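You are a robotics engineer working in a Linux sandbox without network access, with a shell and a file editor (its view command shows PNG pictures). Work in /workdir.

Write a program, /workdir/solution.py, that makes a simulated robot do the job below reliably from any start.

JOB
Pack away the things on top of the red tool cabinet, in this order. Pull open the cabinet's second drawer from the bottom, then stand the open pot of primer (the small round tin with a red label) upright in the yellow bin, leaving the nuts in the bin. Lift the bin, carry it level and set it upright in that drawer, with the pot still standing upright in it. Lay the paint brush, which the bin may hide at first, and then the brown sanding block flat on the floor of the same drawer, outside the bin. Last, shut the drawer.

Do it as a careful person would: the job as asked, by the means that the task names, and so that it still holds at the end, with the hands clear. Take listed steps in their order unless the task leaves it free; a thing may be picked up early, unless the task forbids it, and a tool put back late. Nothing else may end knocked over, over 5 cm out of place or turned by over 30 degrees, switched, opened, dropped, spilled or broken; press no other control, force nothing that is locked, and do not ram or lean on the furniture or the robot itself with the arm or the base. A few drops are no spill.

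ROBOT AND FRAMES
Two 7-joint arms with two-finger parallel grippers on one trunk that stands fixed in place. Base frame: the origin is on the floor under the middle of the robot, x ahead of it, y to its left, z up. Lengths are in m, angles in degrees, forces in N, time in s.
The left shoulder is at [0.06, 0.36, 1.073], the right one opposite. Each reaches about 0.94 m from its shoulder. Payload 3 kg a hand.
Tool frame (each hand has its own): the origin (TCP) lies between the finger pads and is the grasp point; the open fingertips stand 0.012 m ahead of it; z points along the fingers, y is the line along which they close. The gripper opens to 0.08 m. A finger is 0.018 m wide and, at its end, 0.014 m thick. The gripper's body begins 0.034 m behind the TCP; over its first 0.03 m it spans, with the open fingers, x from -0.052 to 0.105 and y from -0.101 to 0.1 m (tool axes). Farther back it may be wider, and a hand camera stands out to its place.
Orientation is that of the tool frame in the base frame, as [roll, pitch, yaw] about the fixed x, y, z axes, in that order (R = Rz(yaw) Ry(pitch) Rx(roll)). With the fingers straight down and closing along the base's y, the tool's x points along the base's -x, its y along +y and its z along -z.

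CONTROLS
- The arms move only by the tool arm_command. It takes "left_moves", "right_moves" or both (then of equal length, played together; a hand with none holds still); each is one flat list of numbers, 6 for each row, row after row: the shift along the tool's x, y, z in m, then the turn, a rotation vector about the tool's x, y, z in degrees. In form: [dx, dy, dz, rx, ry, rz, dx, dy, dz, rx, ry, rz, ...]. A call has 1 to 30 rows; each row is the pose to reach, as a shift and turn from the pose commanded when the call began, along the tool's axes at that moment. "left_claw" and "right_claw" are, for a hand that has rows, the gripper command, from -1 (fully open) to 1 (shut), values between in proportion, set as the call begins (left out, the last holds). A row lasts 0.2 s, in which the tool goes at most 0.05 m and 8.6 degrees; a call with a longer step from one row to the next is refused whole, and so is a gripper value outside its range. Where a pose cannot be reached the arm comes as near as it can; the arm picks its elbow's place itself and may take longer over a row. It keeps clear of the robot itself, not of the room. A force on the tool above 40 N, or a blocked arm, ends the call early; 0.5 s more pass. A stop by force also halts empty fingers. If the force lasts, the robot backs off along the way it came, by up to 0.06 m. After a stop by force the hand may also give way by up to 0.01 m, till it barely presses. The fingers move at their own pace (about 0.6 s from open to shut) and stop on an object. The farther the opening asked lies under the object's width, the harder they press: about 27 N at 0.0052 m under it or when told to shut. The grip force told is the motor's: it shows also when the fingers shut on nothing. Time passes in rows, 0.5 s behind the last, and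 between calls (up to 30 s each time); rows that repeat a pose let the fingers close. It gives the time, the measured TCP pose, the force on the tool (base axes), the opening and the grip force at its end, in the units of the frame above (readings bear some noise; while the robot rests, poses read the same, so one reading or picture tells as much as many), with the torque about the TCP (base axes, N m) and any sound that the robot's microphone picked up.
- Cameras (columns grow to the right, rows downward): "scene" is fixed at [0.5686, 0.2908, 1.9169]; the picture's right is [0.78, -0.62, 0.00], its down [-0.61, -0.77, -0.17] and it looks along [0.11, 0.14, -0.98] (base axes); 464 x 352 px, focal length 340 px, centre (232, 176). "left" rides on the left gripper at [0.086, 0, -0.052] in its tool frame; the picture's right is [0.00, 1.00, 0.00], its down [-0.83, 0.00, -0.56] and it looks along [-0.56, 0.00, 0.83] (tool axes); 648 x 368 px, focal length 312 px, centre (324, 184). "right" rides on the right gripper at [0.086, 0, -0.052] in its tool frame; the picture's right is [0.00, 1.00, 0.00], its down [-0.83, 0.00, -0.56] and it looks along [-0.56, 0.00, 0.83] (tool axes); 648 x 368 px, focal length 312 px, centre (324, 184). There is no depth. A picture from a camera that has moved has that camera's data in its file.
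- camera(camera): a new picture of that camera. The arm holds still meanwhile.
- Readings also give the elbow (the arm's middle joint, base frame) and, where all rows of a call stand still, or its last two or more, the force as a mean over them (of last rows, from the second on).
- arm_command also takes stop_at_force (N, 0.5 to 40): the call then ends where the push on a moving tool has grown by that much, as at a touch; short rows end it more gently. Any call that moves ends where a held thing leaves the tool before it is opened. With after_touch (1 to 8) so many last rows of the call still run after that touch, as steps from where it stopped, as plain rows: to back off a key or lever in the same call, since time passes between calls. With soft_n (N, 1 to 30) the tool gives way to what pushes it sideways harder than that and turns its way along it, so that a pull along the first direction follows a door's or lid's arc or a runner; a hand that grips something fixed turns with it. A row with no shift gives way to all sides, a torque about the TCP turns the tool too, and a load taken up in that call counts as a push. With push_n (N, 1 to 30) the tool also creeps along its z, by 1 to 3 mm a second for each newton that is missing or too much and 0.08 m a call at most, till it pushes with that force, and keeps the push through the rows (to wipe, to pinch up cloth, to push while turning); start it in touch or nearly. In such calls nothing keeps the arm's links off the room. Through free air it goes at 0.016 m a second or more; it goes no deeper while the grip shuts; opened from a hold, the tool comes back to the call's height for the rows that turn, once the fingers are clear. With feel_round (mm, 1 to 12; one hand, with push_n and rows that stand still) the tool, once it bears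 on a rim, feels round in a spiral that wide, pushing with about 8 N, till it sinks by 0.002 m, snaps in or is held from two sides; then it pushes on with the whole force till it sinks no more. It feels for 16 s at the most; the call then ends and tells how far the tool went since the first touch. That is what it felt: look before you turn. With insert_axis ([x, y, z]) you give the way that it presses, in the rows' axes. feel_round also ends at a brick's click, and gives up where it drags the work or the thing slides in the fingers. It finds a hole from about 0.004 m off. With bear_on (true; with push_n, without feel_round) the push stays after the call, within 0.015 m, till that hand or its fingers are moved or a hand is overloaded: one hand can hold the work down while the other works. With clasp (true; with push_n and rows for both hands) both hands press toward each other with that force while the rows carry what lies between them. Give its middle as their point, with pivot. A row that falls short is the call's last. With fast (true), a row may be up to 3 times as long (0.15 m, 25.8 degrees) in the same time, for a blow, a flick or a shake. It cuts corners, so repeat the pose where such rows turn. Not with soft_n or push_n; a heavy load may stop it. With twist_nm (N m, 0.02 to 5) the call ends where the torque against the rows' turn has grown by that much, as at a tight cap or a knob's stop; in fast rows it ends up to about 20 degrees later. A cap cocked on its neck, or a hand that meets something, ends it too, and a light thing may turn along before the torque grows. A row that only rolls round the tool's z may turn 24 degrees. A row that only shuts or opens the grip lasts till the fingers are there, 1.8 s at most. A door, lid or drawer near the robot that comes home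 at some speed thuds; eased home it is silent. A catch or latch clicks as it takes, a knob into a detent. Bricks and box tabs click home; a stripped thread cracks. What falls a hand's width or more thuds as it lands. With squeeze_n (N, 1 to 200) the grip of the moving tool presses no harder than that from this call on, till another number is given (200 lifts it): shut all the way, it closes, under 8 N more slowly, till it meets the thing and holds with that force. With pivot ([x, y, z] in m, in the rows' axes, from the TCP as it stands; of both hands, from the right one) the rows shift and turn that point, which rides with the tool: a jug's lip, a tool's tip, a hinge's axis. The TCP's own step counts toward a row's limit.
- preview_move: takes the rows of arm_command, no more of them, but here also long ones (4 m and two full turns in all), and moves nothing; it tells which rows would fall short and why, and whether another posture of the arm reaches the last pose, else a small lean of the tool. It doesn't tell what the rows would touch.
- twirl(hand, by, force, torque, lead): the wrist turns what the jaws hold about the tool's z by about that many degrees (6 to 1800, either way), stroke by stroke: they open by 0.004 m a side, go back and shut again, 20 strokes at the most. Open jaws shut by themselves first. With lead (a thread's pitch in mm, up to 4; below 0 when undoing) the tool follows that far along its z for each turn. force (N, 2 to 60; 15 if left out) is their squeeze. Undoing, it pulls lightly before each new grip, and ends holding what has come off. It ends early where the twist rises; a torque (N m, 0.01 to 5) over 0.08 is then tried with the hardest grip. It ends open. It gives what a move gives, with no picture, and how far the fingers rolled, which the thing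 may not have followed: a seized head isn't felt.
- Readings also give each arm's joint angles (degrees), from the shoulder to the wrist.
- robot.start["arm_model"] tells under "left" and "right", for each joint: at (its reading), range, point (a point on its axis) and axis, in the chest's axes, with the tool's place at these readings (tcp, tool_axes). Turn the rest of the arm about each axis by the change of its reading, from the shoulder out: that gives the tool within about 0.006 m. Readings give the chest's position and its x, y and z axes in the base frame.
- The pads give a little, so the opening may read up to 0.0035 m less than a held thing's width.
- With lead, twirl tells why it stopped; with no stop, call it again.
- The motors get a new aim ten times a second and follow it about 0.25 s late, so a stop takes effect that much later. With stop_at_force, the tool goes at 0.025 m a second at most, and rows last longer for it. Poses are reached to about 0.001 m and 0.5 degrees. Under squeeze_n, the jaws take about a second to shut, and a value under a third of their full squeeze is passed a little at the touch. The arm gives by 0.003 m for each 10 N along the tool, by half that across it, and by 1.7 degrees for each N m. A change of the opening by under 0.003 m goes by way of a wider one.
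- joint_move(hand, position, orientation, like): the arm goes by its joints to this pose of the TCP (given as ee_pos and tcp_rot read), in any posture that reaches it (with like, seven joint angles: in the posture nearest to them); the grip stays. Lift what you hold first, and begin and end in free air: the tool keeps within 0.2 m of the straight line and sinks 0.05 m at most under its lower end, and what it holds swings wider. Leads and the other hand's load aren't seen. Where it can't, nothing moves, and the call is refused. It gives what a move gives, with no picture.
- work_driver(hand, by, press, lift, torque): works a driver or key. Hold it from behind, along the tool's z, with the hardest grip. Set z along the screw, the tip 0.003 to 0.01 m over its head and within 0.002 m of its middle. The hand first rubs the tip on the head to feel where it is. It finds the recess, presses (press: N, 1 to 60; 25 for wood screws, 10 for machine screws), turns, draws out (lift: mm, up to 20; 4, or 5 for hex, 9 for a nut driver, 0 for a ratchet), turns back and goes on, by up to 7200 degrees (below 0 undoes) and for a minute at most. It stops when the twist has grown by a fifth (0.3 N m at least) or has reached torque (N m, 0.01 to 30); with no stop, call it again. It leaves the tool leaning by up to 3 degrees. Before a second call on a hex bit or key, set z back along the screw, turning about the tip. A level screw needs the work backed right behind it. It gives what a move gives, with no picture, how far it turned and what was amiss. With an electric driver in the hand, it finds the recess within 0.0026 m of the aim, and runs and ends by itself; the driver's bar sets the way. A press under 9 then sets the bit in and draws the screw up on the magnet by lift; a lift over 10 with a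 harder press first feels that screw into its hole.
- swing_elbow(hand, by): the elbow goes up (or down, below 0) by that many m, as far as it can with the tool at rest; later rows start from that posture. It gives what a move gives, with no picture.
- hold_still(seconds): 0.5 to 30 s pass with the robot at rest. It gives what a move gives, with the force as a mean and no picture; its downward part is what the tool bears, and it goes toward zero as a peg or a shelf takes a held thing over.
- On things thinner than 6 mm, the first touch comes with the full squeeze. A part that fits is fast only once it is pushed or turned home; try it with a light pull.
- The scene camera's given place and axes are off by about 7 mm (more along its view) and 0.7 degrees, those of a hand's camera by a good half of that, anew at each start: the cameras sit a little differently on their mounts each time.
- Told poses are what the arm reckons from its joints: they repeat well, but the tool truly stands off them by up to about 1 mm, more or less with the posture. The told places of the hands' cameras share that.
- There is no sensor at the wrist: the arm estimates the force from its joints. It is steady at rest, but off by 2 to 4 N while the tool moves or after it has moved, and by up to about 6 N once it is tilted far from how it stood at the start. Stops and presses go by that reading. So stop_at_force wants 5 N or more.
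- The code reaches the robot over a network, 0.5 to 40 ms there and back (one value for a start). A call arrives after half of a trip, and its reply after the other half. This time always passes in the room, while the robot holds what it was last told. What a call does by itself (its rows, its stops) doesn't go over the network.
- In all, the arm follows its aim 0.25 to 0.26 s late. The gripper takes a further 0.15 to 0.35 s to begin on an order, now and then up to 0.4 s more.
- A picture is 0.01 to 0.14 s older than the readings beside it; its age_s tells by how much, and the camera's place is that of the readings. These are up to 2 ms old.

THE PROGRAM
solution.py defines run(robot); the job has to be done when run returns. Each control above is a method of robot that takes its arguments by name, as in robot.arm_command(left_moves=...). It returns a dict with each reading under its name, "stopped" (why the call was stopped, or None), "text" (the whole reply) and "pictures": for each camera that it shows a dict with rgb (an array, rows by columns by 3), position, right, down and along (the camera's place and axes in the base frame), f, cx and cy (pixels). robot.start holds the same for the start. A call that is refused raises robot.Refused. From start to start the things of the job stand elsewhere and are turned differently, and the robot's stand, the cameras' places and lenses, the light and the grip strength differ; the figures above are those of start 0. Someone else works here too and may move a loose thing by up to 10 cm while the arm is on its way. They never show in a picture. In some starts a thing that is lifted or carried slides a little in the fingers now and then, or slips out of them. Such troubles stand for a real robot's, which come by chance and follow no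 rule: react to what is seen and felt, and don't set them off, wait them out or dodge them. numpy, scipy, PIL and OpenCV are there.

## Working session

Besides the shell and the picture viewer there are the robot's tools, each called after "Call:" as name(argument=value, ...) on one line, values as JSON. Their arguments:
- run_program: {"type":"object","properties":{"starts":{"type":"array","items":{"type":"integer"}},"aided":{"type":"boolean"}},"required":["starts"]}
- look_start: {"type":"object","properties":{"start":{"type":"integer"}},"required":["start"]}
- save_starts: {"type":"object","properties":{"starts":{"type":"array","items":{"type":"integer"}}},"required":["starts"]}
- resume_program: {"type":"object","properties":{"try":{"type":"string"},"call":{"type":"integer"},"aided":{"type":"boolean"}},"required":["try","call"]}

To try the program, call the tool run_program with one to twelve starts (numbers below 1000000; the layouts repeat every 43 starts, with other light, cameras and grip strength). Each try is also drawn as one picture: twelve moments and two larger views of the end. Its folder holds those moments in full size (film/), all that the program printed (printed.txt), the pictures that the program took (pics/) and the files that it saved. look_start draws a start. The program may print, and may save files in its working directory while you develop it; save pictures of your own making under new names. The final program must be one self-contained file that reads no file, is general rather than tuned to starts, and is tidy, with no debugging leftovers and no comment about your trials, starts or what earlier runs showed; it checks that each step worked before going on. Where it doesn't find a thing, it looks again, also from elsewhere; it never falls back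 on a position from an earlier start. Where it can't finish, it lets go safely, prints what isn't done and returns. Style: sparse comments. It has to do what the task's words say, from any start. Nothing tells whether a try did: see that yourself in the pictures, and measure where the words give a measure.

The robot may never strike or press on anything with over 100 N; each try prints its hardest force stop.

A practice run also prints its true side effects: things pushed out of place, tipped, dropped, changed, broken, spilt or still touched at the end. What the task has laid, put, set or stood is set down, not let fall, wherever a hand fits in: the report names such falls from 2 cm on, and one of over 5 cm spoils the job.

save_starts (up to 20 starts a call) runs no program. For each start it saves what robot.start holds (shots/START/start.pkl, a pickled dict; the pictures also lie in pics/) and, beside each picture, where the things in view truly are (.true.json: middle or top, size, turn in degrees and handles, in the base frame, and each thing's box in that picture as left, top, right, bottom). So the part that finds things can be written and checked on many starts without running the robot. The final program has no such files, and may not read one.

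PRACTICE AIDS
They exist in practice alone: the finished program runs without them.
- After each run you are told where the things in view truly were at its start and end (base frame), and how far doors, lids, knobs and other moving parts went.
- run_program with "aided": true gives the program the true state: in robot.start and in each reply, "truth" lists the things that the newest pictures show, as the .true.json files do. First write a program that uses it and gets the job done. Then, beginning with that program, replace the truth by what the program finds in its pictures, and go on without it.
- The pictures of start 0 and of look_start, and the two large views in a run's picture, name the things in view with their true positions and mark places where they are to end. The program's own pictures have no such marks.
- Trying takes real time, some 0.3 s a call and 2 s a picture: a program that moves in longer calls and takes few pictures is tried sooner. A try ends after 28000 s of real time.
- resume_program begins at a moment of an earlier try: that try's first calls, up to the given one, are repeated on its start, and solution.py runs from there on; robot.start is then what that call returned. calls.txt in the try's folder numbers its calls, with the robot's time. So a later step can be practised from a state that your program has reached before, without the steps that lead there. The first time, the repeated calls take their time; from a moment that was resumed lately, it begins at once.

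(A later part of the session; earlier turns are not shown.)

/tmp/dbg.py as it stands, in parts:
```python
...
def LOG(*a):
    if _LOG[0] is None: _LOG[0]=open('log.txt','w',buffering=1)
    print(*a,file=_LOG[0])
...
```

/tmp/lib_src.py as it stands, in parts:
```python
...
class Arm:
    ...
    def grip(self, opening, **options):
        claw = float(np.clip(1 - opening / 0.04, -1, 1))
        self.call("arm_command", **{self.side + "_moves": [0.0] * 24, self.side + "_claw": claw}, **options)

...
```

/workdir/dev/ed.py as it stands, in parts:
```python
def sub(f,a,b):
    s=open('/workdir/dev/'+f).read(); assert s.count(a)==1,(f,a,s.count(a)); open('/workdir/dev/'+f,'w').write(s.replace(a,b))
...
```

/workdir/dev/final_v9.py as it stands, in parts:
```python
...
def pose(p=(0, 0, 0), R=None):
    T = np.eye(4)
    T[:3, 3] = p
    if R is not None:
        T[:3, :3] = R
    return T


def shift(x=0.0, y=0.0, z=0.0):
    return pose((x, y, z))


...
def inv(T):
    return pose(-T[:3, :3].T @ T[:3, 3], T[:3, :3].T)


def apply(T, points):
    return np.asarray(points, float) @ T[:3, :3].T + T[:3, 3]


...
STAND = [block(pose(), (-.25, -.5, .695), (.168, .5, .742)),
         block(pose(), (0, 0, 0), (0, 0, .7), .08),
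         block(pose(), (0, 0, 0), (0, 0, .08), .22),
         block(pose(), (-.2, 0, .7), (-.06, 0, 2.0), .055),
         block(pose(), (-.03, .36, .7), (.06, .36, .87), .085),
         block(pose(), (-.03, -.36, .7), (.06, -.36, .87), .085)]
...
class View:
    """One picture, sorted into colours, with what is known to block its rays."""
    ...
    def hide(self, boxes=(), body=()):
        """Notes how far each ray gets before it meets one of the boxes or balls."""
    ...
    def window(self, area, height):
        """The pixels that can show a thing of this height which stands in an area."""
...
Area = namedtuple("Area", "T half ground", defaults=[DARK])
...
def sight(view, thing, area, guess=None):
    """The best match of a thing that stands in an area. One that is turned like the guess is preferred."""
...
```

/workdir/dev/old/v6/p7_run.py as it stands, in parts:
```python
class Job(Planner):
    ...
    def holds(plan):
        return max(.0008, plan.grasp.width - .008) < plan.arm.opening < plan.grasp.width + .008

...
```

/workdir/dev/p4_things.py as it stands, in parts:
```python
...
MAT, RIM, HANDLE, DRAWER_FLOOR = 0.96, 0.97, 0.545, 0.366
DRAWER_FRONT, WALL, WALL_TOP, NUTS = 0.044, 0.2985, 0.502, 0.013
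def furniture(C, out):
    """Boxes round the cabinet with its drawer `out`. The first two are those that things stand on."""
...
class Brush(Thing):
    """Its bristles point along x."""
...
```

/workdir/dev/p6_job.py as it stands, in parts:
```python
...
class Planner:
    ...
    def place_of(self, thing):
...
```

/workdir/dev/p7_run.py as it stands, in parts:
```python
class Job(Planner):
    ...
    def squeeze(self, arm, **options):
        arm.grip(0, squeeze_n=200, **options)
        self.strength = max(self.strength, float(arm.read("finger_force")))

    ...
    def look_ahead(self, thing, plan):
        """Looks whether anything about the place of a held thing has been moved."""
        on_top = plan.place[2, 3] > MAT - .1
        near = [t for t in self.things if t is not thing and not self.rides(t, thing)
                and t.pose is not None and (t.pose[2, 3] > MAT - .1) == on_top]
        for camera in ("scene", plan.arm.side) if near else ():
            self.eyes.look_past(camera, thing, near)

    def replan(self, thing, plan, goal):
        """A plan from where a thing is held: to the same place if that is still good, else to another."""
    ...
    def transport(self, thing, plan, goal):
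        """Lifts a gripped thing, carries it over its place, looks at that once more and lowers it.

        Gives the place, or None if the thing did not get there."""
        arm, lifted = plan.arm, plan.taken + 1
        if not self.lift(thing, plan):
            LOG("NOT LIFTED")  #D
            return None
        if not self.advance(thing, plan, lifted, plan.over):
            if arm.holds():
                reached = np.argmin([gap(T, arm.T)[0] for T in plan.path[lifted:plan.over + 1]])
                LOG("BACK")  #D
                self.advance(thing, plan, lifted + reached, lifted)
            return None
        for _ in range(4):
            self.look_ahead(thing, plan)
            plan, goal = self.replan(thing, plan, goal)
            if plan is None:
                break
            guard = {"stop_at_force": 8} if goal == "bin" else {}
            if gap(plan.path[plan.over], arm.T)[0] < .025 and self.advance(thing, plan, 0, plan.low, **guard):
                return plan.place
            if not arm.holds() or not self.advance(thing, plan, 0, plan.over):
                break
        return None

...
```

```bash
cd /workdir && sed -n 36,120p dev/p5_view.py; sed -n 105,200p dev/p5_eyes.py; sed -n 1,32p dev/p4_things.py
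```

```text
class View:
    """One picture, sorted into colours, with what is known to block its rays."""

    def __init__(self, picture, correction=np.eye(4)):
        self.f, self.centre = picture["f"], np.array([picture["cx"], picture["cy"]])
        self.place(camera_pose(picture) @ correction)
        self.rgb = cv2.GaussianBlur(picture["rgb"].astype(np.float32), (0, 0), .7)
        self.light = self.rgb.mean(2)
        r, g, b = np.log(self.rgb + 6).transpose(2, 0, 1)
        warm, sallow = r - g, g - b
        plain = (np.hypot(warm, sallow) < .2) & (self.light > 25) & (self.light < 100)
        if plain.mean() > .03:
            warm, sallow = warm - np.median(warm[plain]), sallow - np.median(sallow[plain])
        hue, chroma = np.degrees(np.arctan2(sallow, warm)), np.hypot(warm, sallow)
        self.colours = np.select([(np.abs(hue) < 28) & (chroma > .22),
                                  (hue > 35) & (hue < 71) & (chroma > .22) & (self.light > 55),
                                  (hue >= 71) & (hue < 110) & (chroma > .36),
                                  self.light > 110], [RED, TAN, YELLOW, PALE], DARK)
        self.redness = np.clip(warm / .35 - .3, 0, 1) * (np.abs(hue) < 35) * self.rgb[..., 0] / 200
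        self.depth = np.full(self.light.shape, 9.0, np.float32)

    def place(self, T):
        self.T, self.back, self.eye = T, inv(T), T[:3, 3]

    def pixels(self, points):
        local = apply(self.back, points)
        return local[..., :2] / np.maximum(local[..., 2:], .01) * self.f + self.centre

    def rays(self, pixels=None):
        if pixels is None:
            pixels = np.indices(self.light.shape)[::-1].transpose(1, 2, 0)
        return unit(np.insert((pixels - self.centre) / self.f, 2, 1.0, -1)) @ self.T[:3, :3].T

    def lift(self, pixels, z):
        rays = self.rays(pixels)
        return self.eye + rays * (z - self.eye[2]) / rays[..., 2:]

    def hide(self, boxes=(), body=()):
        """Notes how far each ray gets before it meets one of the boxes or balls."""
        rays = self.rays().astype(np.float32)
        for x, y, z, c, s, hx, hy, hz, radius in boxes:
            R = np.array([[c, -s, 0], [s, c, 0], [0, 0, 1]], np.float32)
            pace = 1 / (np.tensordot(R.T, rays, (1, 2)) + 1e-9)
            middle = (((x, y, z) - self.eye) @ R).astype(np.float32)[:, None, None] * pace
            half = np.float32([hx + radius, hy + radius, hz])[:, None, None] * np.abs(pace)
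            near, far = (middle - half).max(0), (middle + half).min(0)
            self.depth = np.where((near > 0) & (near < far), np.minimum(self.depth, near), self.depth)
        for *centre, radius in body:
            to = np.float32(centre - self.eye)
            if to @ to > radius ** 2:
                self.depth[rays @ to > np.sqrt(to @ to - radius ** 2)] = 0

    def cover(self, thing, T):
        margin = 2 * int(.004 * self.f / np.linalg.norm(apply(T, UP * thing.height) - self.eye)) + 3
        mask = self.stencil([thing.balls()[:, :3]] + thing.outline(), T)
        self.depth[cv2.dilate(mask, np.ones((margin, margin))) > 0] = 0

    def shows(self, points):
        return pick(self.depth, self.pixels(points)) > np.linalg.norm(points - self.eye, axis=-1) - .02

    def window(self, area, height):
        """The pixels that can show a thing of this height which stands in an area."""
        rays, window = self.rays(), np.zeros(self.light.shape, bool)
        for z in np.linspace(.002, height, 2 + int(height / .02)):
            reach = (area.T[2, 3] + z - self.eye[2]) / np.minimum(rays[..., 2], -1e-6)
            local = apply(inv(area.T), self.eye + reach[..., None] * rays)
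            window |= (reach > 0) & (reach < self.depth) & (np.abs(local[..., :2]) < area.half).all(-1)
        return window

    def outlines(self, parts, T):
        return [cv2.convexHull(np.int32(np.clip(self.pixels(apply(T, part)), -3000, 3000) * 16)) for part in parts]

    def stencil(self, parts, T, scale=1):
        """The outline of some convex parts at a pose, as a mask. With a scale it has room round the picture."""
        mask = np.zeros(self.light.shape, np.uint8)
        for outline in self.outlines(parts, T):
            cv2.fillConvexPoly(mask, outline // scale + np.int32(self.centre * 16 * (1 - 1 / scale)), 1, shift=4)
        return mask

    def total(self, image, parts, T):
        return cv2.sumElems(cv2.copyTo(image, self.stencil(parts, T)))[0]

    def area_of(self, parts, T):
        return max(1, 9 * int(self.stencil(parts, T, 3).sum()))



def first_guesses(view, thing, area, evidence):
    """Poses that put the thing on the largest patches of its colour."""
    middle = np.vstack(thing.looks[0][0]).mean(0)
    level = area.T[2, 3] + middle[2]
    density = view.f / max(.1, (level - view.eye[2]) / min(view.T[2, 2], -.5))
    width = max(2, int(.4 * thing.half[1] * density))
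    thick = cv2.morphologyEx(np.uint8(evidence > .5), cv2.MORPH_OPEN, np.ones((width, width)))
    _, _, stats, centres = cv2.connectedComponentsWithStats(thick)
    for i in np.argsort(-stats[1:, 4])[:4] + 1:
        if stats[i, 4] > .1 * np.prod(thing.half) * density ** 2:
            p = view.lift(centres[i], level)
            yield [(*(p - apply(turn("z", yaw), middle))[:2], yaw) for yaw in range(0, thing.period or 1, 15)]


def evidence_for(view, thing, area):
    """The pixels that can show the thing in an area, and for each of its looks what each pixel says."""
    window, colours = view.window(area, thing.height), view.colours
    if isinstance(thing, Pot):
        glare = (colours == PALE) | (colours == DARK) & (area.ground != DARK)
        colours = np.where(glare, np.where(view.window(area, .002), PALE, UNSURE), colours)
    return window, [np.float32([*weights, min(weights[RED], 0), 0])[colours] * window for _, weights in thing.looks]


def sight(view, thing, area, guess=None):
    """The best match of a thing that stands in an area. One that is turned like the guess is preferred."""
    window, evidence = evidence_for(view, thing, area)
    back, limit = inv(area.T), np.add(area.half, .015 - thing.half[1])

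    def at(x):
        return flat(*apply(area.T, (*np.clip(apply(back, (*x[:2], 0))[:2], -limit, limit), 0)), x[2])

    def score(x):
        T = at(x)
        total = sum(view.total(image, parts, T) for image, (parts, _) in zip(evidence, thing.looks))
        if guess is not None and abs(wrap(x[2] - yaw_of(guess))) < 45:
            total *= 1 + .04 * np.sum((T[:3, 3] - view.eye) ** 2)
        return total - 1e3 * np.hypot(*T[:2, 3] - x[:2])

    steps = np.array([.016, .016, 8 if thing.period else 0])
    matches = [climb(score, x, steps, 3) for turned in first_guesses(view, thing, area, evidence[0])
               for x in sorted(turned, key=score)[-4:]]
    matches = [climb(score, x, steps / 6, 3) for _, x in sorted(matches, key=lambda m: m[0])[-2:]]
    guesses = [] if guess is None else [(*guess[:2, 3], yaw_of(guess))]
    matches += [climb(score, x, steps / 3, 4) for x in guesses]
    if matches and isinstance(thing, Bin):
        matches.append(climb(score, max(matches, key=lambda m: m[0])[1] + (0, 0, 180), steps / 2, 5))
    best, x = max(matches, key=lambda m: m[0], default=(0, None))
    if best <= 0:
        return Sighting(None, 0, 0, 0)
    clear, T = 1, at(x)
    if isinstance(thing, Pot):
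        clear, T = max((polish_pot(view, at(x), window) for x in [x] + guesses), key=lambda m: m[0])
    parts, whole = thing.looks[0][0], view.stencil(thing.outline(), T)
    halo = 2 * int(.012 * view.f / np.linalg.norm(T[:3, 3] - view.eye)) + 3
    inside = view.stencil(parts, T)
    around = cv2.dilate(whole, np.ones((halo, halo))) - cv2.dilate(whole, np.ones((3, 3)))
    good, bad, stray = ((evidence[0] * mask).clip(0).sum() for mask in (inside, -1.0 * inside, around))
    return Sighting(T, good / (good + bad + stray + 1), good / view.area_of(parts, T), clear)


def plausible(thing, sighting, expected):
    """Whether a match is the thing. More is asked of one that lies where the thing was not expected."""
    least = (thing.least_fit, .18, .085) if expected else (thing.least_fit + .14, .4, .12)
    return np.greater(sighting[1:], least).all()


def absent(view, thing, area):
    """Whether the picture plainly shows that a thing is not where it was."""
    parts = thing.looks[0][0]
    against = np.float32(evidence_for(view, thing, area)[1][0] < 0)
    return view.total(against, parts, thing.pose) > .5 * view.area_of(parts, thing.pose)


class Eyes:
    """Keeps what a job knows of the room in step with the pictures."""

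    def __init__(self, job):
        self.job = job
        self.corrections = {"scene": np.eye(4)}
        for arm in job.arms:
            self.corrections[arm.side] = hand_correction(self.picture(arm.side), arm.T, arm.opening)

    def picture(self, camera):
        return SHOT(self, camera)  #D
        return self.job.robot.camera(camera=camera)["pictures"][camera]

    def view(self, camera):
        view = View(self.picture(camera), self.corrections[camera])
        for arm in self.job.arms:
            body = moved(arm.T, finger_balls(arm.opening)) if arm.side == camera else arm.body()
            view.hide(body=body + (0, 0, 0, .003 if arm.side == camera else .012))
        return view

    def find_cabinet(self):


# ---------------------------------------------------------------- the cabinet and the things
# The cabinet's frame lies on the floor under the middle of the handles: x into the cabinet, y to the left.

MAT, RIM, HANDLE, DRAWER_FLOOR = 0.96, 0.97, 0.545, 0.366
DRAWER_FRONT, WALL, WALL_TOP, NUTS = 0.044, 0.2985, 0.502, 0.013


def furniture(C, out):
    """Boxes round the cabinet with its drawer `out`. The first two are those that things stand on."""
    D = C @ shift(x=-out)
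    return [block(C, (.028, -.342, .05), (.49, .342, MAT)),
            block(D, (.03, -.3, .33), (.45, .3, DRAWER_FLOOR)),
            block(C, (.028, -.342, .9), (.042, .342, RIM)), block(C, (.477, -.342, .9), (.49, .342, RIM)),
            block(C, (.028, -.342, .9), (.49, -.328, RIM)), block(C, (.028, .328, .9), (.49, .342, RIM)),
            block(C, (-.005, -.29, .625), (.03, .29, .936)), block(C, (-.005, -.29, .05), (.03, .29, .33)),
            block(D, (-.005, -.29, .533), (.03, .29, .558)), block(D, (.028, -.315, .34), (.046, .315, .561)),
            block(D, (.03, -.306, .34), (.45, -.291, .507)), block(D, (.03, .291, .34), (.45, .306, .507)),
            block(C, (.08, -.41, .86), (.44, -.34, .95)),
            block(C, (-.225, -2, 0), (.52, -.5, .9)), block(C, (-.12, -1.2, .8), (.45, -.64, 1.6)),
            block(C, (.02, .54, 0), (.6, 1.5, 2.2)), block(C, (.62, -2, 0), (.8, 2, 2.5))]


Grasp = namedtuple("Grasp", "T opening width price")
RED, TAN, YELLOW, PALE, DARK, CABINET, UNSURE = range(7)


def corners(*spans):
    return np.array(list(itertools.product(*spans)), float)
```

```bash
cd /workdir && cat dev/mk.sh; wc -l dev/dbg.py dev/fake.py; grep -n "^def \|^class " dev/dbg.py; sed -n 205,249p dev/p6_job.py; ls runs/043_start226/*.pkl | tr '\n' ' ' | sed 's#runs/043_start226/##g'
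```

```text
cd /workdir/dev
P="p0_head.py p1_kin.py p2_plan.py p3_arm.py p4_things.py p5_view.py p5_eyes.py p6_job.py p7_run.py"
if [ "$1" = final ]; then cat $P | grep -v '  #D$' > ../solution.py; else cat $P dbg.py > ../solution.py; fi
python -m py_compile ../solution.py && wc -l ../solution.py
   60 dev/dbg.py
  107 dev/fake.py
  167 total
6:def LOG(*a):
9:def DBG(arm,control,args,reply):
16:def TRUTH(rep):
20:def TPOSE(th):
23:def SHOT(eyes,cam):
30:def TCAB():
33:def CAB(eyes,tag,sides):
37:def SIGHT(th,found):
39:def CHECK(eyes,view,things,seen):
51:def OUT(job,seen):
53:def HELD(job,th,plan,tag):
57:def NOTE(job,thing,plan):
    def carry_way(self, arm, A, B, style):
        """Upright poses of a thing from A to over B, and from there to just above B."""
        a, b, yaw = A[:3, 3], B[:3, 3], yaw_of(A)
        end = yaw + wrap(yaw_of(B) - yaw) + style.spin
        inward = unit((arm.kin.shoulder - a) * (1, 1, 0))
        height = style.lift + (MAT if max(a[2], b[2]) > MAT - .1 else DRAWER_FLOOR)
        keys = [(*a, yaw)]
        if a[2] < height - .008:
            keys += [(*a[:2], min(a[2] + .02, height), yaw), (*(a + style.pull * inward)[:2], height, yaw)]
        height = keys[-1][2]
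        if a[2] > MAT - .1 > b[2]:
            y = np.clip(apply(inv(self.cabinet), b)[1] + style.aside, -.24, .24)
            keys.append((*apply(self.cabinet, (-.165, y, height)), (yaw + 2 * end) / 3))
            height = .58
        keys.append((*b[:2], height, end))
        return level_way(keys), level_way([keys[-1], (*b[:2], b[2] + LOWERING, end)])[1:]

    def trace(self, thing, arm, grasp, place, style, start=None, held=False, guide=None):
        """The whole course of one way to move a thing, or None. It begins at the hover unless the thing is held."""
        boxes = self.boxes(without=thing)
        over, down = self.carry_way(arm, thing.pose, place, style)
        riding = np.vstack([finger_balls(grasp.width), moved(inv(grasp.T), thing.balls())])
        gaps = self.tool_gaps([T @ grasp.T for T in over + down], boxes, riding)
        if (gaps < np.minimum(.007, gaps[0] - .001 + .004 * np.arange(len(gaps)))).any():
            return None
        hold = thing.hold(grasp, self.strength / self.weight_of(thing))
        G, rest = thing.pose @ grasp.T, place @ hold
        reach = [arm.T] if held else through([G @ shift(z=-HOVER), G])
        carried = reach + [T @ hold for T in over[1:] + down]
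        path = carried + through([rest, rest @ shift(z=-.06)])
        space = self.space(arm, boxes)
        if not all(len(arm.kin.postures(T, 30)) for T in path[::2]):
            return None
        starts = space.postures(path[0], 40) if start is None else arm.kin.settle(start[None], path[0], 8)[0]
        result = space.follow(starts, path, free=range(len(reach) + (not held), len(carried)))
        if result is None and guide is not None:
            result = space.retrace(guide, path)
        if result is None:
            return None
        cost = result[0] + strain(gaps, .03).mean() + len(path) / 150
        if thing.press_points and self.bin.pose is not None:
            cost += strain(min(np.linalg.norm((T - self.bin.pose)[:2, 3]) for T in over) - .12, .15)
        return Plan(cost, arm, grasp, hold, place, style, path, result[1],
                    len(reach) - 1, len(carried) - len(down) - 1, len(carried) - 1)

d002_left.pkl d003_right.pkl d004_scene.pkl d010_scene.pkl d016_right.pkl d022_scene.pkl d023_scene.pkl d049_scene.pkl d072_scene.pkl d073_scene.pkl d082_scene.pkl d083_right.pkl d093_scene.pkl d094_right.pkl d109_scene.pkl d110_scene.pkl d116_scene.pkl d117_left.pkl d149_scene.pkl d150_scene.pkl d157_scene.pkl d158_right.pkl d169_scene.pkl d170_right.pkl d182_scene.pkl d192_scene.pkl d193_right.pkl d202_scene.pkl d203_scene.pkl d210_scene.pkl d211_left.pkl d225_scene.pkl d232_scene.pkl d233_left.pkl d246_scene.pkl d247_left.pkl d264_scene.pkl d265_scene.pkl d289_scene.pkl d314_scene.pkl 
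```

```bash
cd /workdir && cat dev/dbg.py | cut -c1-230; grep -n "STAND =" -A3 dev/p*.py; sed -n 21,47p dev/p6_job.py; sed -n 276,309p dev/p6_job.py; sed -n 327,336p dev/p6_job.py;  sed -n 161,186p dev/p6_job.py
```

```text
import pickle as _pk, time as _tm
_N=[0]; _LOG=[None]; _TR={}; _LAST={}
NAMES={'pot':'primer pot','bin':'nut bin','brush':'paint brush','sanding block':'sanding block'}
def LOG(*a):
    if _LOG[0] is None: _LOG[0]=open('log.txt','w',buffering=1)
    print(*a,file=_LOG[0])
def DBG(arm,control,args,reply):
    if control=='refused': LOG('   REFUSED',arm.side,np.round(args,1),reply); return
    _N[0]+=1
    if control=='joint_move': e='dq %.1f'%np.abs(arm.q-args['like']).max()
    else: e=' '.join(f'{k}={(np.round(v,2) if not k.endswith("moves") else len(v)//6)}' for k,v in args.items()).replace(arm.side+'_','')
    st=(reply['stopped'] or '').split(';')[0].replace('stopped in ','STOP ').replace('the force on the tool changed by as much as was asked','touch').replace(f' ({arm.side} hand)','')
    LOG(f"  #{_N[0]} {reply['clock']} {arm.side[0]} {control[:5]} {e} p{arm.read('ee_pos').round(3).tolist()} F{arm.read('ft_force').tolist()} T{arm.read('ft_torque').tolist()} w{arm.opening} {arm.read('finger_force')} q{arm.q.rou
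def TRUTH(rep):
    _LAST['seen']=set()
    for t in rep.get('truth') or []:
        if 'top' not in t: _TR[t['name']]=t; _LAST['seen'].add(t['name'])
def TPOSE(th):
    t=_TR[NAMES[th.name]]
    return flat(*t['centre'][:2],t['centre'][2]-th.height/2,t['yaw']-90*(th.name=='bin'))
def SHOT(eyes,cam):
    j=eyes.job; rep=j.robot.camera(camera=cam); _N[0]+=1; TRUTH(rep); _LAST['cam']=cam; pic=rep['pictures'][cam]
    d=dict(pic=pic,cam=cam,truth=dict(_TR),seen=_LAST['seen'],rd={k:v for k,v in j.readings.items() if k not in('pictures','truth')},cab=j.cabinet,belief={t.name:(t.pose,t.error) for t in j.things},out=j.out,corr=eyes.corrections.
    _pk.dump(d,open('d%03d_%s.pkl'%(_N[0],cam),'wb'))
    if cam!='scene' and cam not in eyes.corrections:
        arm=[a for a in j.arms if a.side==cam][0]; LOG('MOUNT',cam,(inv(arm.T)@camera_pose(pic))[:3,3].round(4),arm.mount[:3,3].round(4))
    return pic
def TCAB():
    t=_TR['fifth tool cabinet drawer']; ax=np.array(t['axis']); h=np.array(t['handles'][0])-ax*t['now']
    return flat(h[0],h[1],0,np.round(np.degrees(np.arctan2(-ax[1],-ax[0]))))
def CAB(eyes,tag,sides):
    C=eyes.job.cabinet; e=''
    if 'fifth tool cabinet drawer' in _TR: D=inv(TCAB())@C; e='err %s %.2f'%((D[:2,3]*1000).round(1),yaw_of(D))
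    LOG('CAB',tag,C[:2,3].round(3),'%.1f'%yaw_of(C),sides.round(2),e)
def SIGHT(th,found):
    _LAST.setdefault('s',{}).setdefault(th.name,[]).extend('%s%.2f/%.2f%s'%('n' if n=='near' else 'd',s.fit,s.shown,'/%.2f'%s.clear if th.name=='pot' else '') for n,s in found if s.pose is not None)
def CHECK(eyes,view,things,seen):
    out=[]
    for th in things:
        e=''
        if th.pose is None: e='LOST'
        elif NAMES[th.name] in _LAST['seen']:
            D=th.pose-TPOSE(th); a=(wrap((yaw_of(th.pose)-yaw_of(TPOSE(th)))*360/th.period)*th.period/360) if th.period else 0; d=np.linalg.norm(D[:2,3])*1000
            e='%.0fmm %.0fd'%(d,a)+(' WRONG' if d>15 or abs(a)>8 or abs(D[2,3])>.02 else '')+(' TILT%d'%_TR[NAMES[th.name]]['tilt'] if _TR[NAMES[th.name]]['tilt']>3 else '')
        else: e=str(th.pose[:3,3].round(3).tolist())+'%.0f'%yaw_of(th.pose)
        out.append(f"{th.name[-5:]}{'+' if th in seen else '-'} {' '.join(_LAST.get('s',{}).get(th.name,[]))} {e}")
    _LAST['s']={}
    LOG('SEE #%d'%_N[0],_LAST['cam'][0],' | '.join(out))
def OUT(job,seen):
    LOG('OUT belief %.3f seen %s true %s'%(job.out,None if seen is None else round(seen,3),_TR.get('fifth tool cabinet drawer',{}).get('now')))
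def HELD(job,th,plan,tag):
    if not job.robot.start.get('truth'): return
    TRUTH(job.robot.camera(camera=plan.arm.side)); _N[0]+=1; t=_TR.get(NAMES[th.name])
    if t: LOG('HELD',tag,th.name,t['centre'],'tilt',t['tilt'],'slid',((apply(inv(plan.arm.T),t['centre'])-apply(inv(plan.grasp.T),(0,0,th.height/2)))*1000).round(),'w',plan.arm.opening,'pot tilt',_TR.get('primer pot',{}).get('tilt
def NOTE(job,thing,plan):
    g=plan.grasp.T; P=inv(job.cabinet)@plan.place
    LOG('PLAN',thing.name,plan.arm.side,'cost %.2f'%plan.cost,'grasp',g[:3,3].round(3),'tilt %.0f'%np.degrees(np.arcsin(g[2,0])),'place',P[:3,3].round(3),'%.0f'%yaw_of(P),tuple(float(v) for v in plan.style),len(plan.path),'cpu %.0
_N[0]=1
dev/p2_plan.py:37:STAND = [block(pose(), (-.25, -.5, .695), (.168, .5, .742)),
dev/p2_plan.py-38-         block(pose(), (0, 0, 0), (0, 0, .7), .08),
dev/p2_plan.py-39-         block(pose(), (0, 0, 0), (0, 0, .08), .22),
dev/p2_plan.py-40-         block(pose(), (-.2, 0, .7), (-.06, 0, 2.0), .055),
    def place_of(self, thing):
        if thing.pose is None:
            return None
        if thing is self.pot and self.bin.pose is not None:
            local = apply(inv(self.bin.pose), thing.pose[:3, 3])
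            if (np.abs(local) < (*self.bin.half, .03)).all():
                return "bin"
        return "drawer" if thing.pose[2, 3] < MAT - .1 else "top"

    def rides(self, thing, carrier):
        return thing is self.pot and carrier is self.bin and self.place_of(thing) == "bin"

    def weight_of(self, thing):
        return thing.weight + self.pot.weight * self.rides(self.pot, thing)

    def put(self, thing, T, error=np.inf):
        """Notes a thing's pose, or with None that it is lost."""
        if self.rides(self.pot, thing):
            self.put(self.pot, None if T is None else T @ inv(thing.pose) @ self.pot.pose)
        thing.pose, thing.error = T, error

    def set_out(self, out):
        for thing in self.things:
            if thing.pose is not None and thing.pose[2, 3] < MAT - .1:
                thing.pose = shift(*self.cabinet[:3, 0] * (self.out - out)) @ thing.pose
        self.out = out

    def plan_move(self, thing, places, grips, start=None, effort=70):
        """The best way found to take a thing to one of the priced places. With `start` it is held already."""
        if not places or not grips:
            return None
        boxes = self.boxes(without=thing)
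        spaces = {arm: self.space(arm, boxes) for arm in self.arms}
        spots = np.array([T for _, T in places])
        yaws = yaw_of(spots.transpose(1, 2, 0))
        gaps = np.array([self.tool_gaps(spots @ grasp.T, boxes, finger_balls(min(.08, grasp.width + .025)))
                         for _, _, grasp in grips])
        prices = np.add.outer([g[0] for g in grips], [p[0] for p in places])
        prices += strain(gaps, .02) + np.abs(wrap(yaws - yaw_of(thing.pose))) / 600
        queue, best = np.where(gaps > .005, prices, np.inf), None
        while effort > 0:
            g, p = np.unravel_index(np.argmin(queue), queue.shape)
            if queue[g, p] + .45 >= (best.cost if best else np.inf):
                break
            _, arm, grasp = grips[g]
            plan, styles = None, self.styles(thing, spots[p])
            over = shift(z=min(MAT + styles[0].lift - spots[p, 2, 3], .2)) @ spots[p]
            room = spaces[arm].best_room(spots[p] @ grasp.T, over @ grasp.T)
            if room > 0:
                plan = next(filter(None, (self.trace(thing, arm, grasp, spots[p], style, start, start is not None)
                                          for style in styles)), None)
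            effort -= .03 if room <= 0 else 5 if plan else 2
            if plan:
                plan = plan._replace(cost=prices[g, p] + plan.cost + strain(room, .03))
                best = plan if best is None or plan.cost < best.cost else best
            alike = np.exp(-np.linalg.norm(spots[:, :3, 3] - spots[p, :3, 3], axis=1) / .08
                           - np.abs(wrap(yaws - yaws[p])) / 30)
            queue[g] += alike * (.4 if room > 0 else .1)
            queue[g, p] = np.inf
        return best

    def places(self, thing, goal, arm=None):
        if goal == "bin":
            return self.places_in_bin() if self.bin.pose is not None else []
        if goal == "drawer":
            return self.places_in_drawer(thing)
        return self.places_on_top(thing, arm or self.nearest_arm(thing.pose))

    def plan_for(self, thing, goal, **options):
        return self.plan_move(thing, self.places(thing, goal), self.grips(thing), **options)

    def places_in_drawer(self, thing):
        """Priced so that the bin takes the far end and each thing leaves room for the next."""
        front = DRAWER_FRONT - self.out
        later = [t for t in (self.brush, self.block) if self.place_of(t) == "top"]
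        shoulders = [apply(inv(self.cabinet), self.nearest_arm(t.pose).kin.shoulder)[1] for t in later]
        far_end = -np.sign(np.mean(shoulders)) if later else 1.0
        places = []
        for x, y, yaw in itertools.product(front / 2 + np.arange(-.06, .061, .03) - .002, np.arange(-.21, .211, .02),
                                           range(0, 360, 90 if thing is self.bin else 30)):
            T = self.cabinet @ flat(x, y, DRAWER_FLOOR, yaw)
            if thing is self.bin:
                price = 4 * (.21 - far_end * y)
            else:
                price = abs(np.sin(np.radians(2 * yaw))) / 8
            places.append((price + abs(x - front / 2), T))
        places = self.free_places(thing, places)
        if thing is self.brush and self.block in later:
            spots = np.array([T for _, T in self.free_places(self.block, self.places_in_drawer(self.block))])
            hands = spots @ pointing(0, 0, .017, 0, 0)
            hands = hands[self.tool_gaps(hands, self.boxes(), finger_balls(.08)) > .012]
            outline = np.vstack([finger_balls(.08), moved(pointing(0, 0, .017, 0, 0), self.block.balls())])
            x, y = thing.half
            places = [(price + 2 * strain((clearance(hands, outline, [block(T, (-x, -y, 0), (x, y, .1))]) > .02).mean()
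                                          if len(hands) else 0, .4), T) for price, T in places]
        return places
```

```bash
cd /workdir && cp dev/final_v9.py /tmp/v9.py && cat > /tmp/t1.py <<'EOF'
import sys,pickle,numpy as np,cv2
sys.path.insert(0,'/tmp')
from v9 import *
d=pickle.load(open('/workdir/runs/043_start226/d193_right.pkl','rb'))
print(d.keys())
v=View(d['pic'],d['corr'])
print('eye in cab',apply(inv(d['cab']),v.eye), d['belief']['brush'][0][:3,3], d['truth']['paint brush']['centre'])
fixed=furniture(d['cab'],d['out'])
tiles=[]
def show(tag):
    im=d['pic']['rgb'].copy(); T=d['belief']['brush'][0]
    A=Area(d['cab'] @ shift((DRAWER_FRONT + .06 - d['out']) / 2, 0, DRAWER_FLOOR),((d['out'] + .06 - DRAWER_FRONT) / 2, .285))
    w=v.window(A,.017); im[~w]=im[~w]//2+np.uint8([0,0,100]); cv2.putText(im,tag,(5,20),0,.6,(0,255,0),1); tiles.append(im)
    s=sight(v,Brush(),A,T); print(tag,s.pose[:3,3].round(3),s[1:])
show('none')
v.hide(fixed[:1]+fixed[6:12]); show('cab')
v.hide(STAND); show('stand')
from PIL import Image
Image.fromarray(np.hstack(tiles)).save('/tmp/t1.png')
EOF
python /tmp/t1.py; sed -n 131,143p dev/p4_things.py; grep -n "HOVER" dev/p*.py | head -4
```

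```text
dict_keys(['pic', 'cam', 'truth', 'seen', 'rd', 'cab', 'belief', 'out', 'corr'])
eye in cab [-0.09196753  0.01254954  0.50560736] [ 0.38467134 -0.03921257  0.366     ] [0.382, -0.042, 0.374]
none [ 0.37  -0.041  0.366] (np.float64(0.8941823715322487), np.float32(0.22743241), 1)
cab [ 0.37  -0.041  0.366] (np.float64(0.8941823715322487), np.float32(0.22743241), 1)
stand [ 0.37  -0.041  0.366] (np.float64(0.8941823715322487), np.float32(0.22743241), 1)
class Brush(Thing):
    """Its bristles point along x."""
    name, half, height, weight = "brush", (.11, .026), .017, 0.5
    press_points = ((.035, 0, .016), (-.07, 0, .017))
    looks = (([np.vstack([corners([x], (-y, y), (.005, .012)) for x, y in part]) for part in (
        ((-.111, .005), (-.102, .013), (-.086, .0165), (-.04, .0105)), ((-.04, .0105), (-.025, .0115)),
        ((-.025, .0115), (-.0065, .02), (.0165, .0245)))], (1, 0, 0, 0, -1)),
             ([corners((.018, .054), (-.025, .025), (.002, .015))], (-1, 0, 0, .7, -.1)))

    def grasps(self):
        return [Grasp(pointing(x, 0, .001 + tip_depth(tilt), yaw, tilt), opening, width, price + abs(tilt) / 80)
                for x, opening, width, price in ((.035, .08, .05, 0), (-.075, .065, .03, .25))
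                for yaw in (0, 180) for tilt in (-12, 0, 12, 24, 36)]
dev/p6_job.py:7:HOVER, LOWERING = 0.09, 0.03
dev/p6_job.py:232:        reach = [arm.T] if held else through([G @ shift(z=-HOVER), G])
dev/p6_job.py:260:                    room = space.best_room(G, G @ shift(z=-HOVER))
```

View /tmp/t1.png

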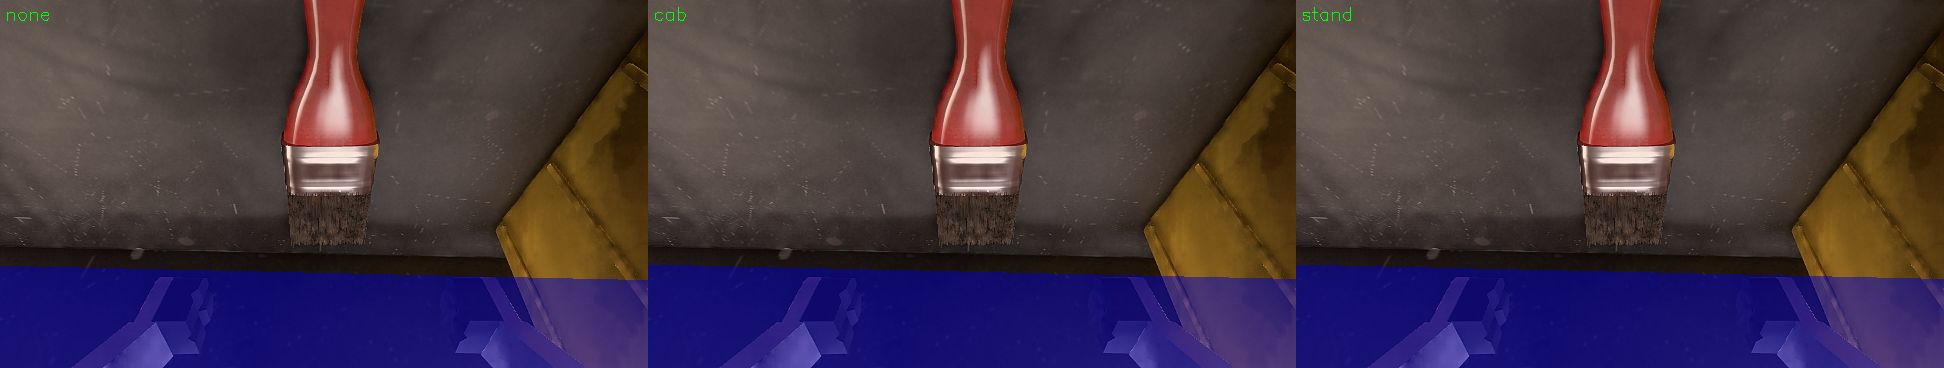

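```bash
cd /workdir && grep -n "fell" dev/p*.py && sed -n 33,52p dev/p4_things.py && cat dev/ed.py | head -20
```

```text
dev/p4_things.py:58:        self.pose, self.error, self.fell, self.detours = None, np.inf, False, 0
dev/p7_run.py:314:        thing.fell = not plan.arm.holds()
dev/p7_run.py:315:        if place is None or thing.fell:
dev/p7_run.py:344:        """Moves a thing to the bin or the drawer. One that fell there is taken up again and set down properly."""
dev/p7_run.py:350:            there, fell, thing.fell = self.place_of(thing) == goal, thing.fell, False
dev/p7_run.py:351:            if there and not fell:
def ring(radius, z, count=24):
    angles = np.linspace(0, 2 * np.pi, count, endpoint=False)
    return np.column_stack([radius * np.cos(angles), radius * np.sin(angles), np.full(count, z)])


def tip_depth(tilt):
    """How far the fingertips reach below the grasp point."""
    return .012 * np.cos(np.radians(tilt)) + .009 * abs(np.sin(np.radians(tilt)))


def deepest(at, most, boxes):
    """The greatest depth, up to `most`, at which the hand of a grasp `at(depth)` keeps off some boxes."""
    depths = np.arange(most, .005, -.001)
    free = clearance([at(d) for d in depths], np.vstack([HAND_BALLS, HAND_EDGES]), boxes) > .004
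    return depths[np.argmax(free)] if free.any() else depths[-1]


class Thing:
    """A loose thing. Its frame lies under its middle, x along its length.

def sub(f,a,b):
    s=open('/workdir/dev/'+f).read(); assert s.count(a)==1,(f,a,s.count(a)); open('/workdir/dev/'+f,'w').write(s.replace(a,b))
def cut(f,a,b,new):
    s=open('/workdir/dev/'+f).read(); assert s.count(a)==1,(f,a,s.count(a)); i=s.index(a); j=s.index(b,i) if b else len(s); open('/workdir/dev/'+f,'w').write(s[:i]+new+s[j:])
```

```bash
cd /workdir/dev && mkdir -p old/v9b && cp p*.py dbg.py old/v9b/ && python - <<'EOF'
from ed import *
sub('p4_things.py','self.pose, self.error, self.fell, self.detours = None, np.inf, False, 0','self.pose, self.error, self.retakes, self.detours = None, np.inf, 0, 0')
sub('p7_run.py','''        thing.fell = not plan.arm.holds()
        if place is None or thing.fell:
''','''        fell = not plan.arm.holds()
        thing.retakes = 3 if fell else 0
        if place is None or fell:
''')
sub('p7_run.py','''            there, fell, thing.fell = self.place_of(thing) == goal, thing.fell, False
            if there and not fell:
                return
''','''            there = self.place_of(thing) == goal
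            if there and thing.retakes <= 0:
                return
            thing.retakes -= 1
''')
sub('p7_run.py','''            self.look_ahead(thing, plan)
            plan, goal = self.replan(thing, plan, goal)
''','''            self.look_ahead(thing, plan)
            DROP(self, thing, plan, goal)  #D
            plan, goal = self.replan(thing, plan, goal)
''')
sub('dbg.py','''def NOTE(job,thing,plan):''','''TESTDROP=True; _DROPPED=set()
def DROP(job,th,plan,goal):
    if TESTDROP and goal=='drawer' and th in (job.brush,job.block) and th.name not in _DROPPED:
        _DROPPED.add(th.name); LOG('TESTDROP',th.name); plan.arm.grip(.08); job.squeeze(plan.arm)
def NOTE(job,thing,plan):''')
EOF
cd .. && bash dev/mk.sh && cat dev/ev.sh
```

```text
2021 ../solution.py
# usage: ev.sh RUNPREFIX : notable events per try
for d in /workdir/runs/$1_start*; do echo "== $d $(cut -c1-110 $d/printed.txt | tail -1) clock $(tail -1 $d/calls.txt | cut -d' ' -f2)"; grep -vE "^SEE.* pot. [^|]* (1[5-9]|2[0-2])mm 0d WRONG" $d/log.txt | grep -E "passed its limit|dq ([3-9][0-9]|1[0-9][0-9])\.|WRONG|LOST|SEARCH|FAILED|REPLAN|REFUSED|left the tool|DRAG|^PLAN|blocked|short|^HELD.* w 0.0 |^HELD.*tilt ([7-9]|[1-9][0-9])" | sed -E 's/ T\[[^]]*\]//; s/ q\[[^]]*\]//; s/^PLAN ([a-z ]*) (left|right) cost ([0-9.]*) .*place \[ *([-0-9.]*) +([-0-9.]*) +([-0-9.]*) *\].*/P \1 \2 \3 \4 \5 \6/' | cut -c1-${2:-170} | awk '/^(P |DRAG)/{printf "%s; ",$0; n=1; next} {if(n)print ""; n=0; print} END{if(n)print ""}'; done
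```

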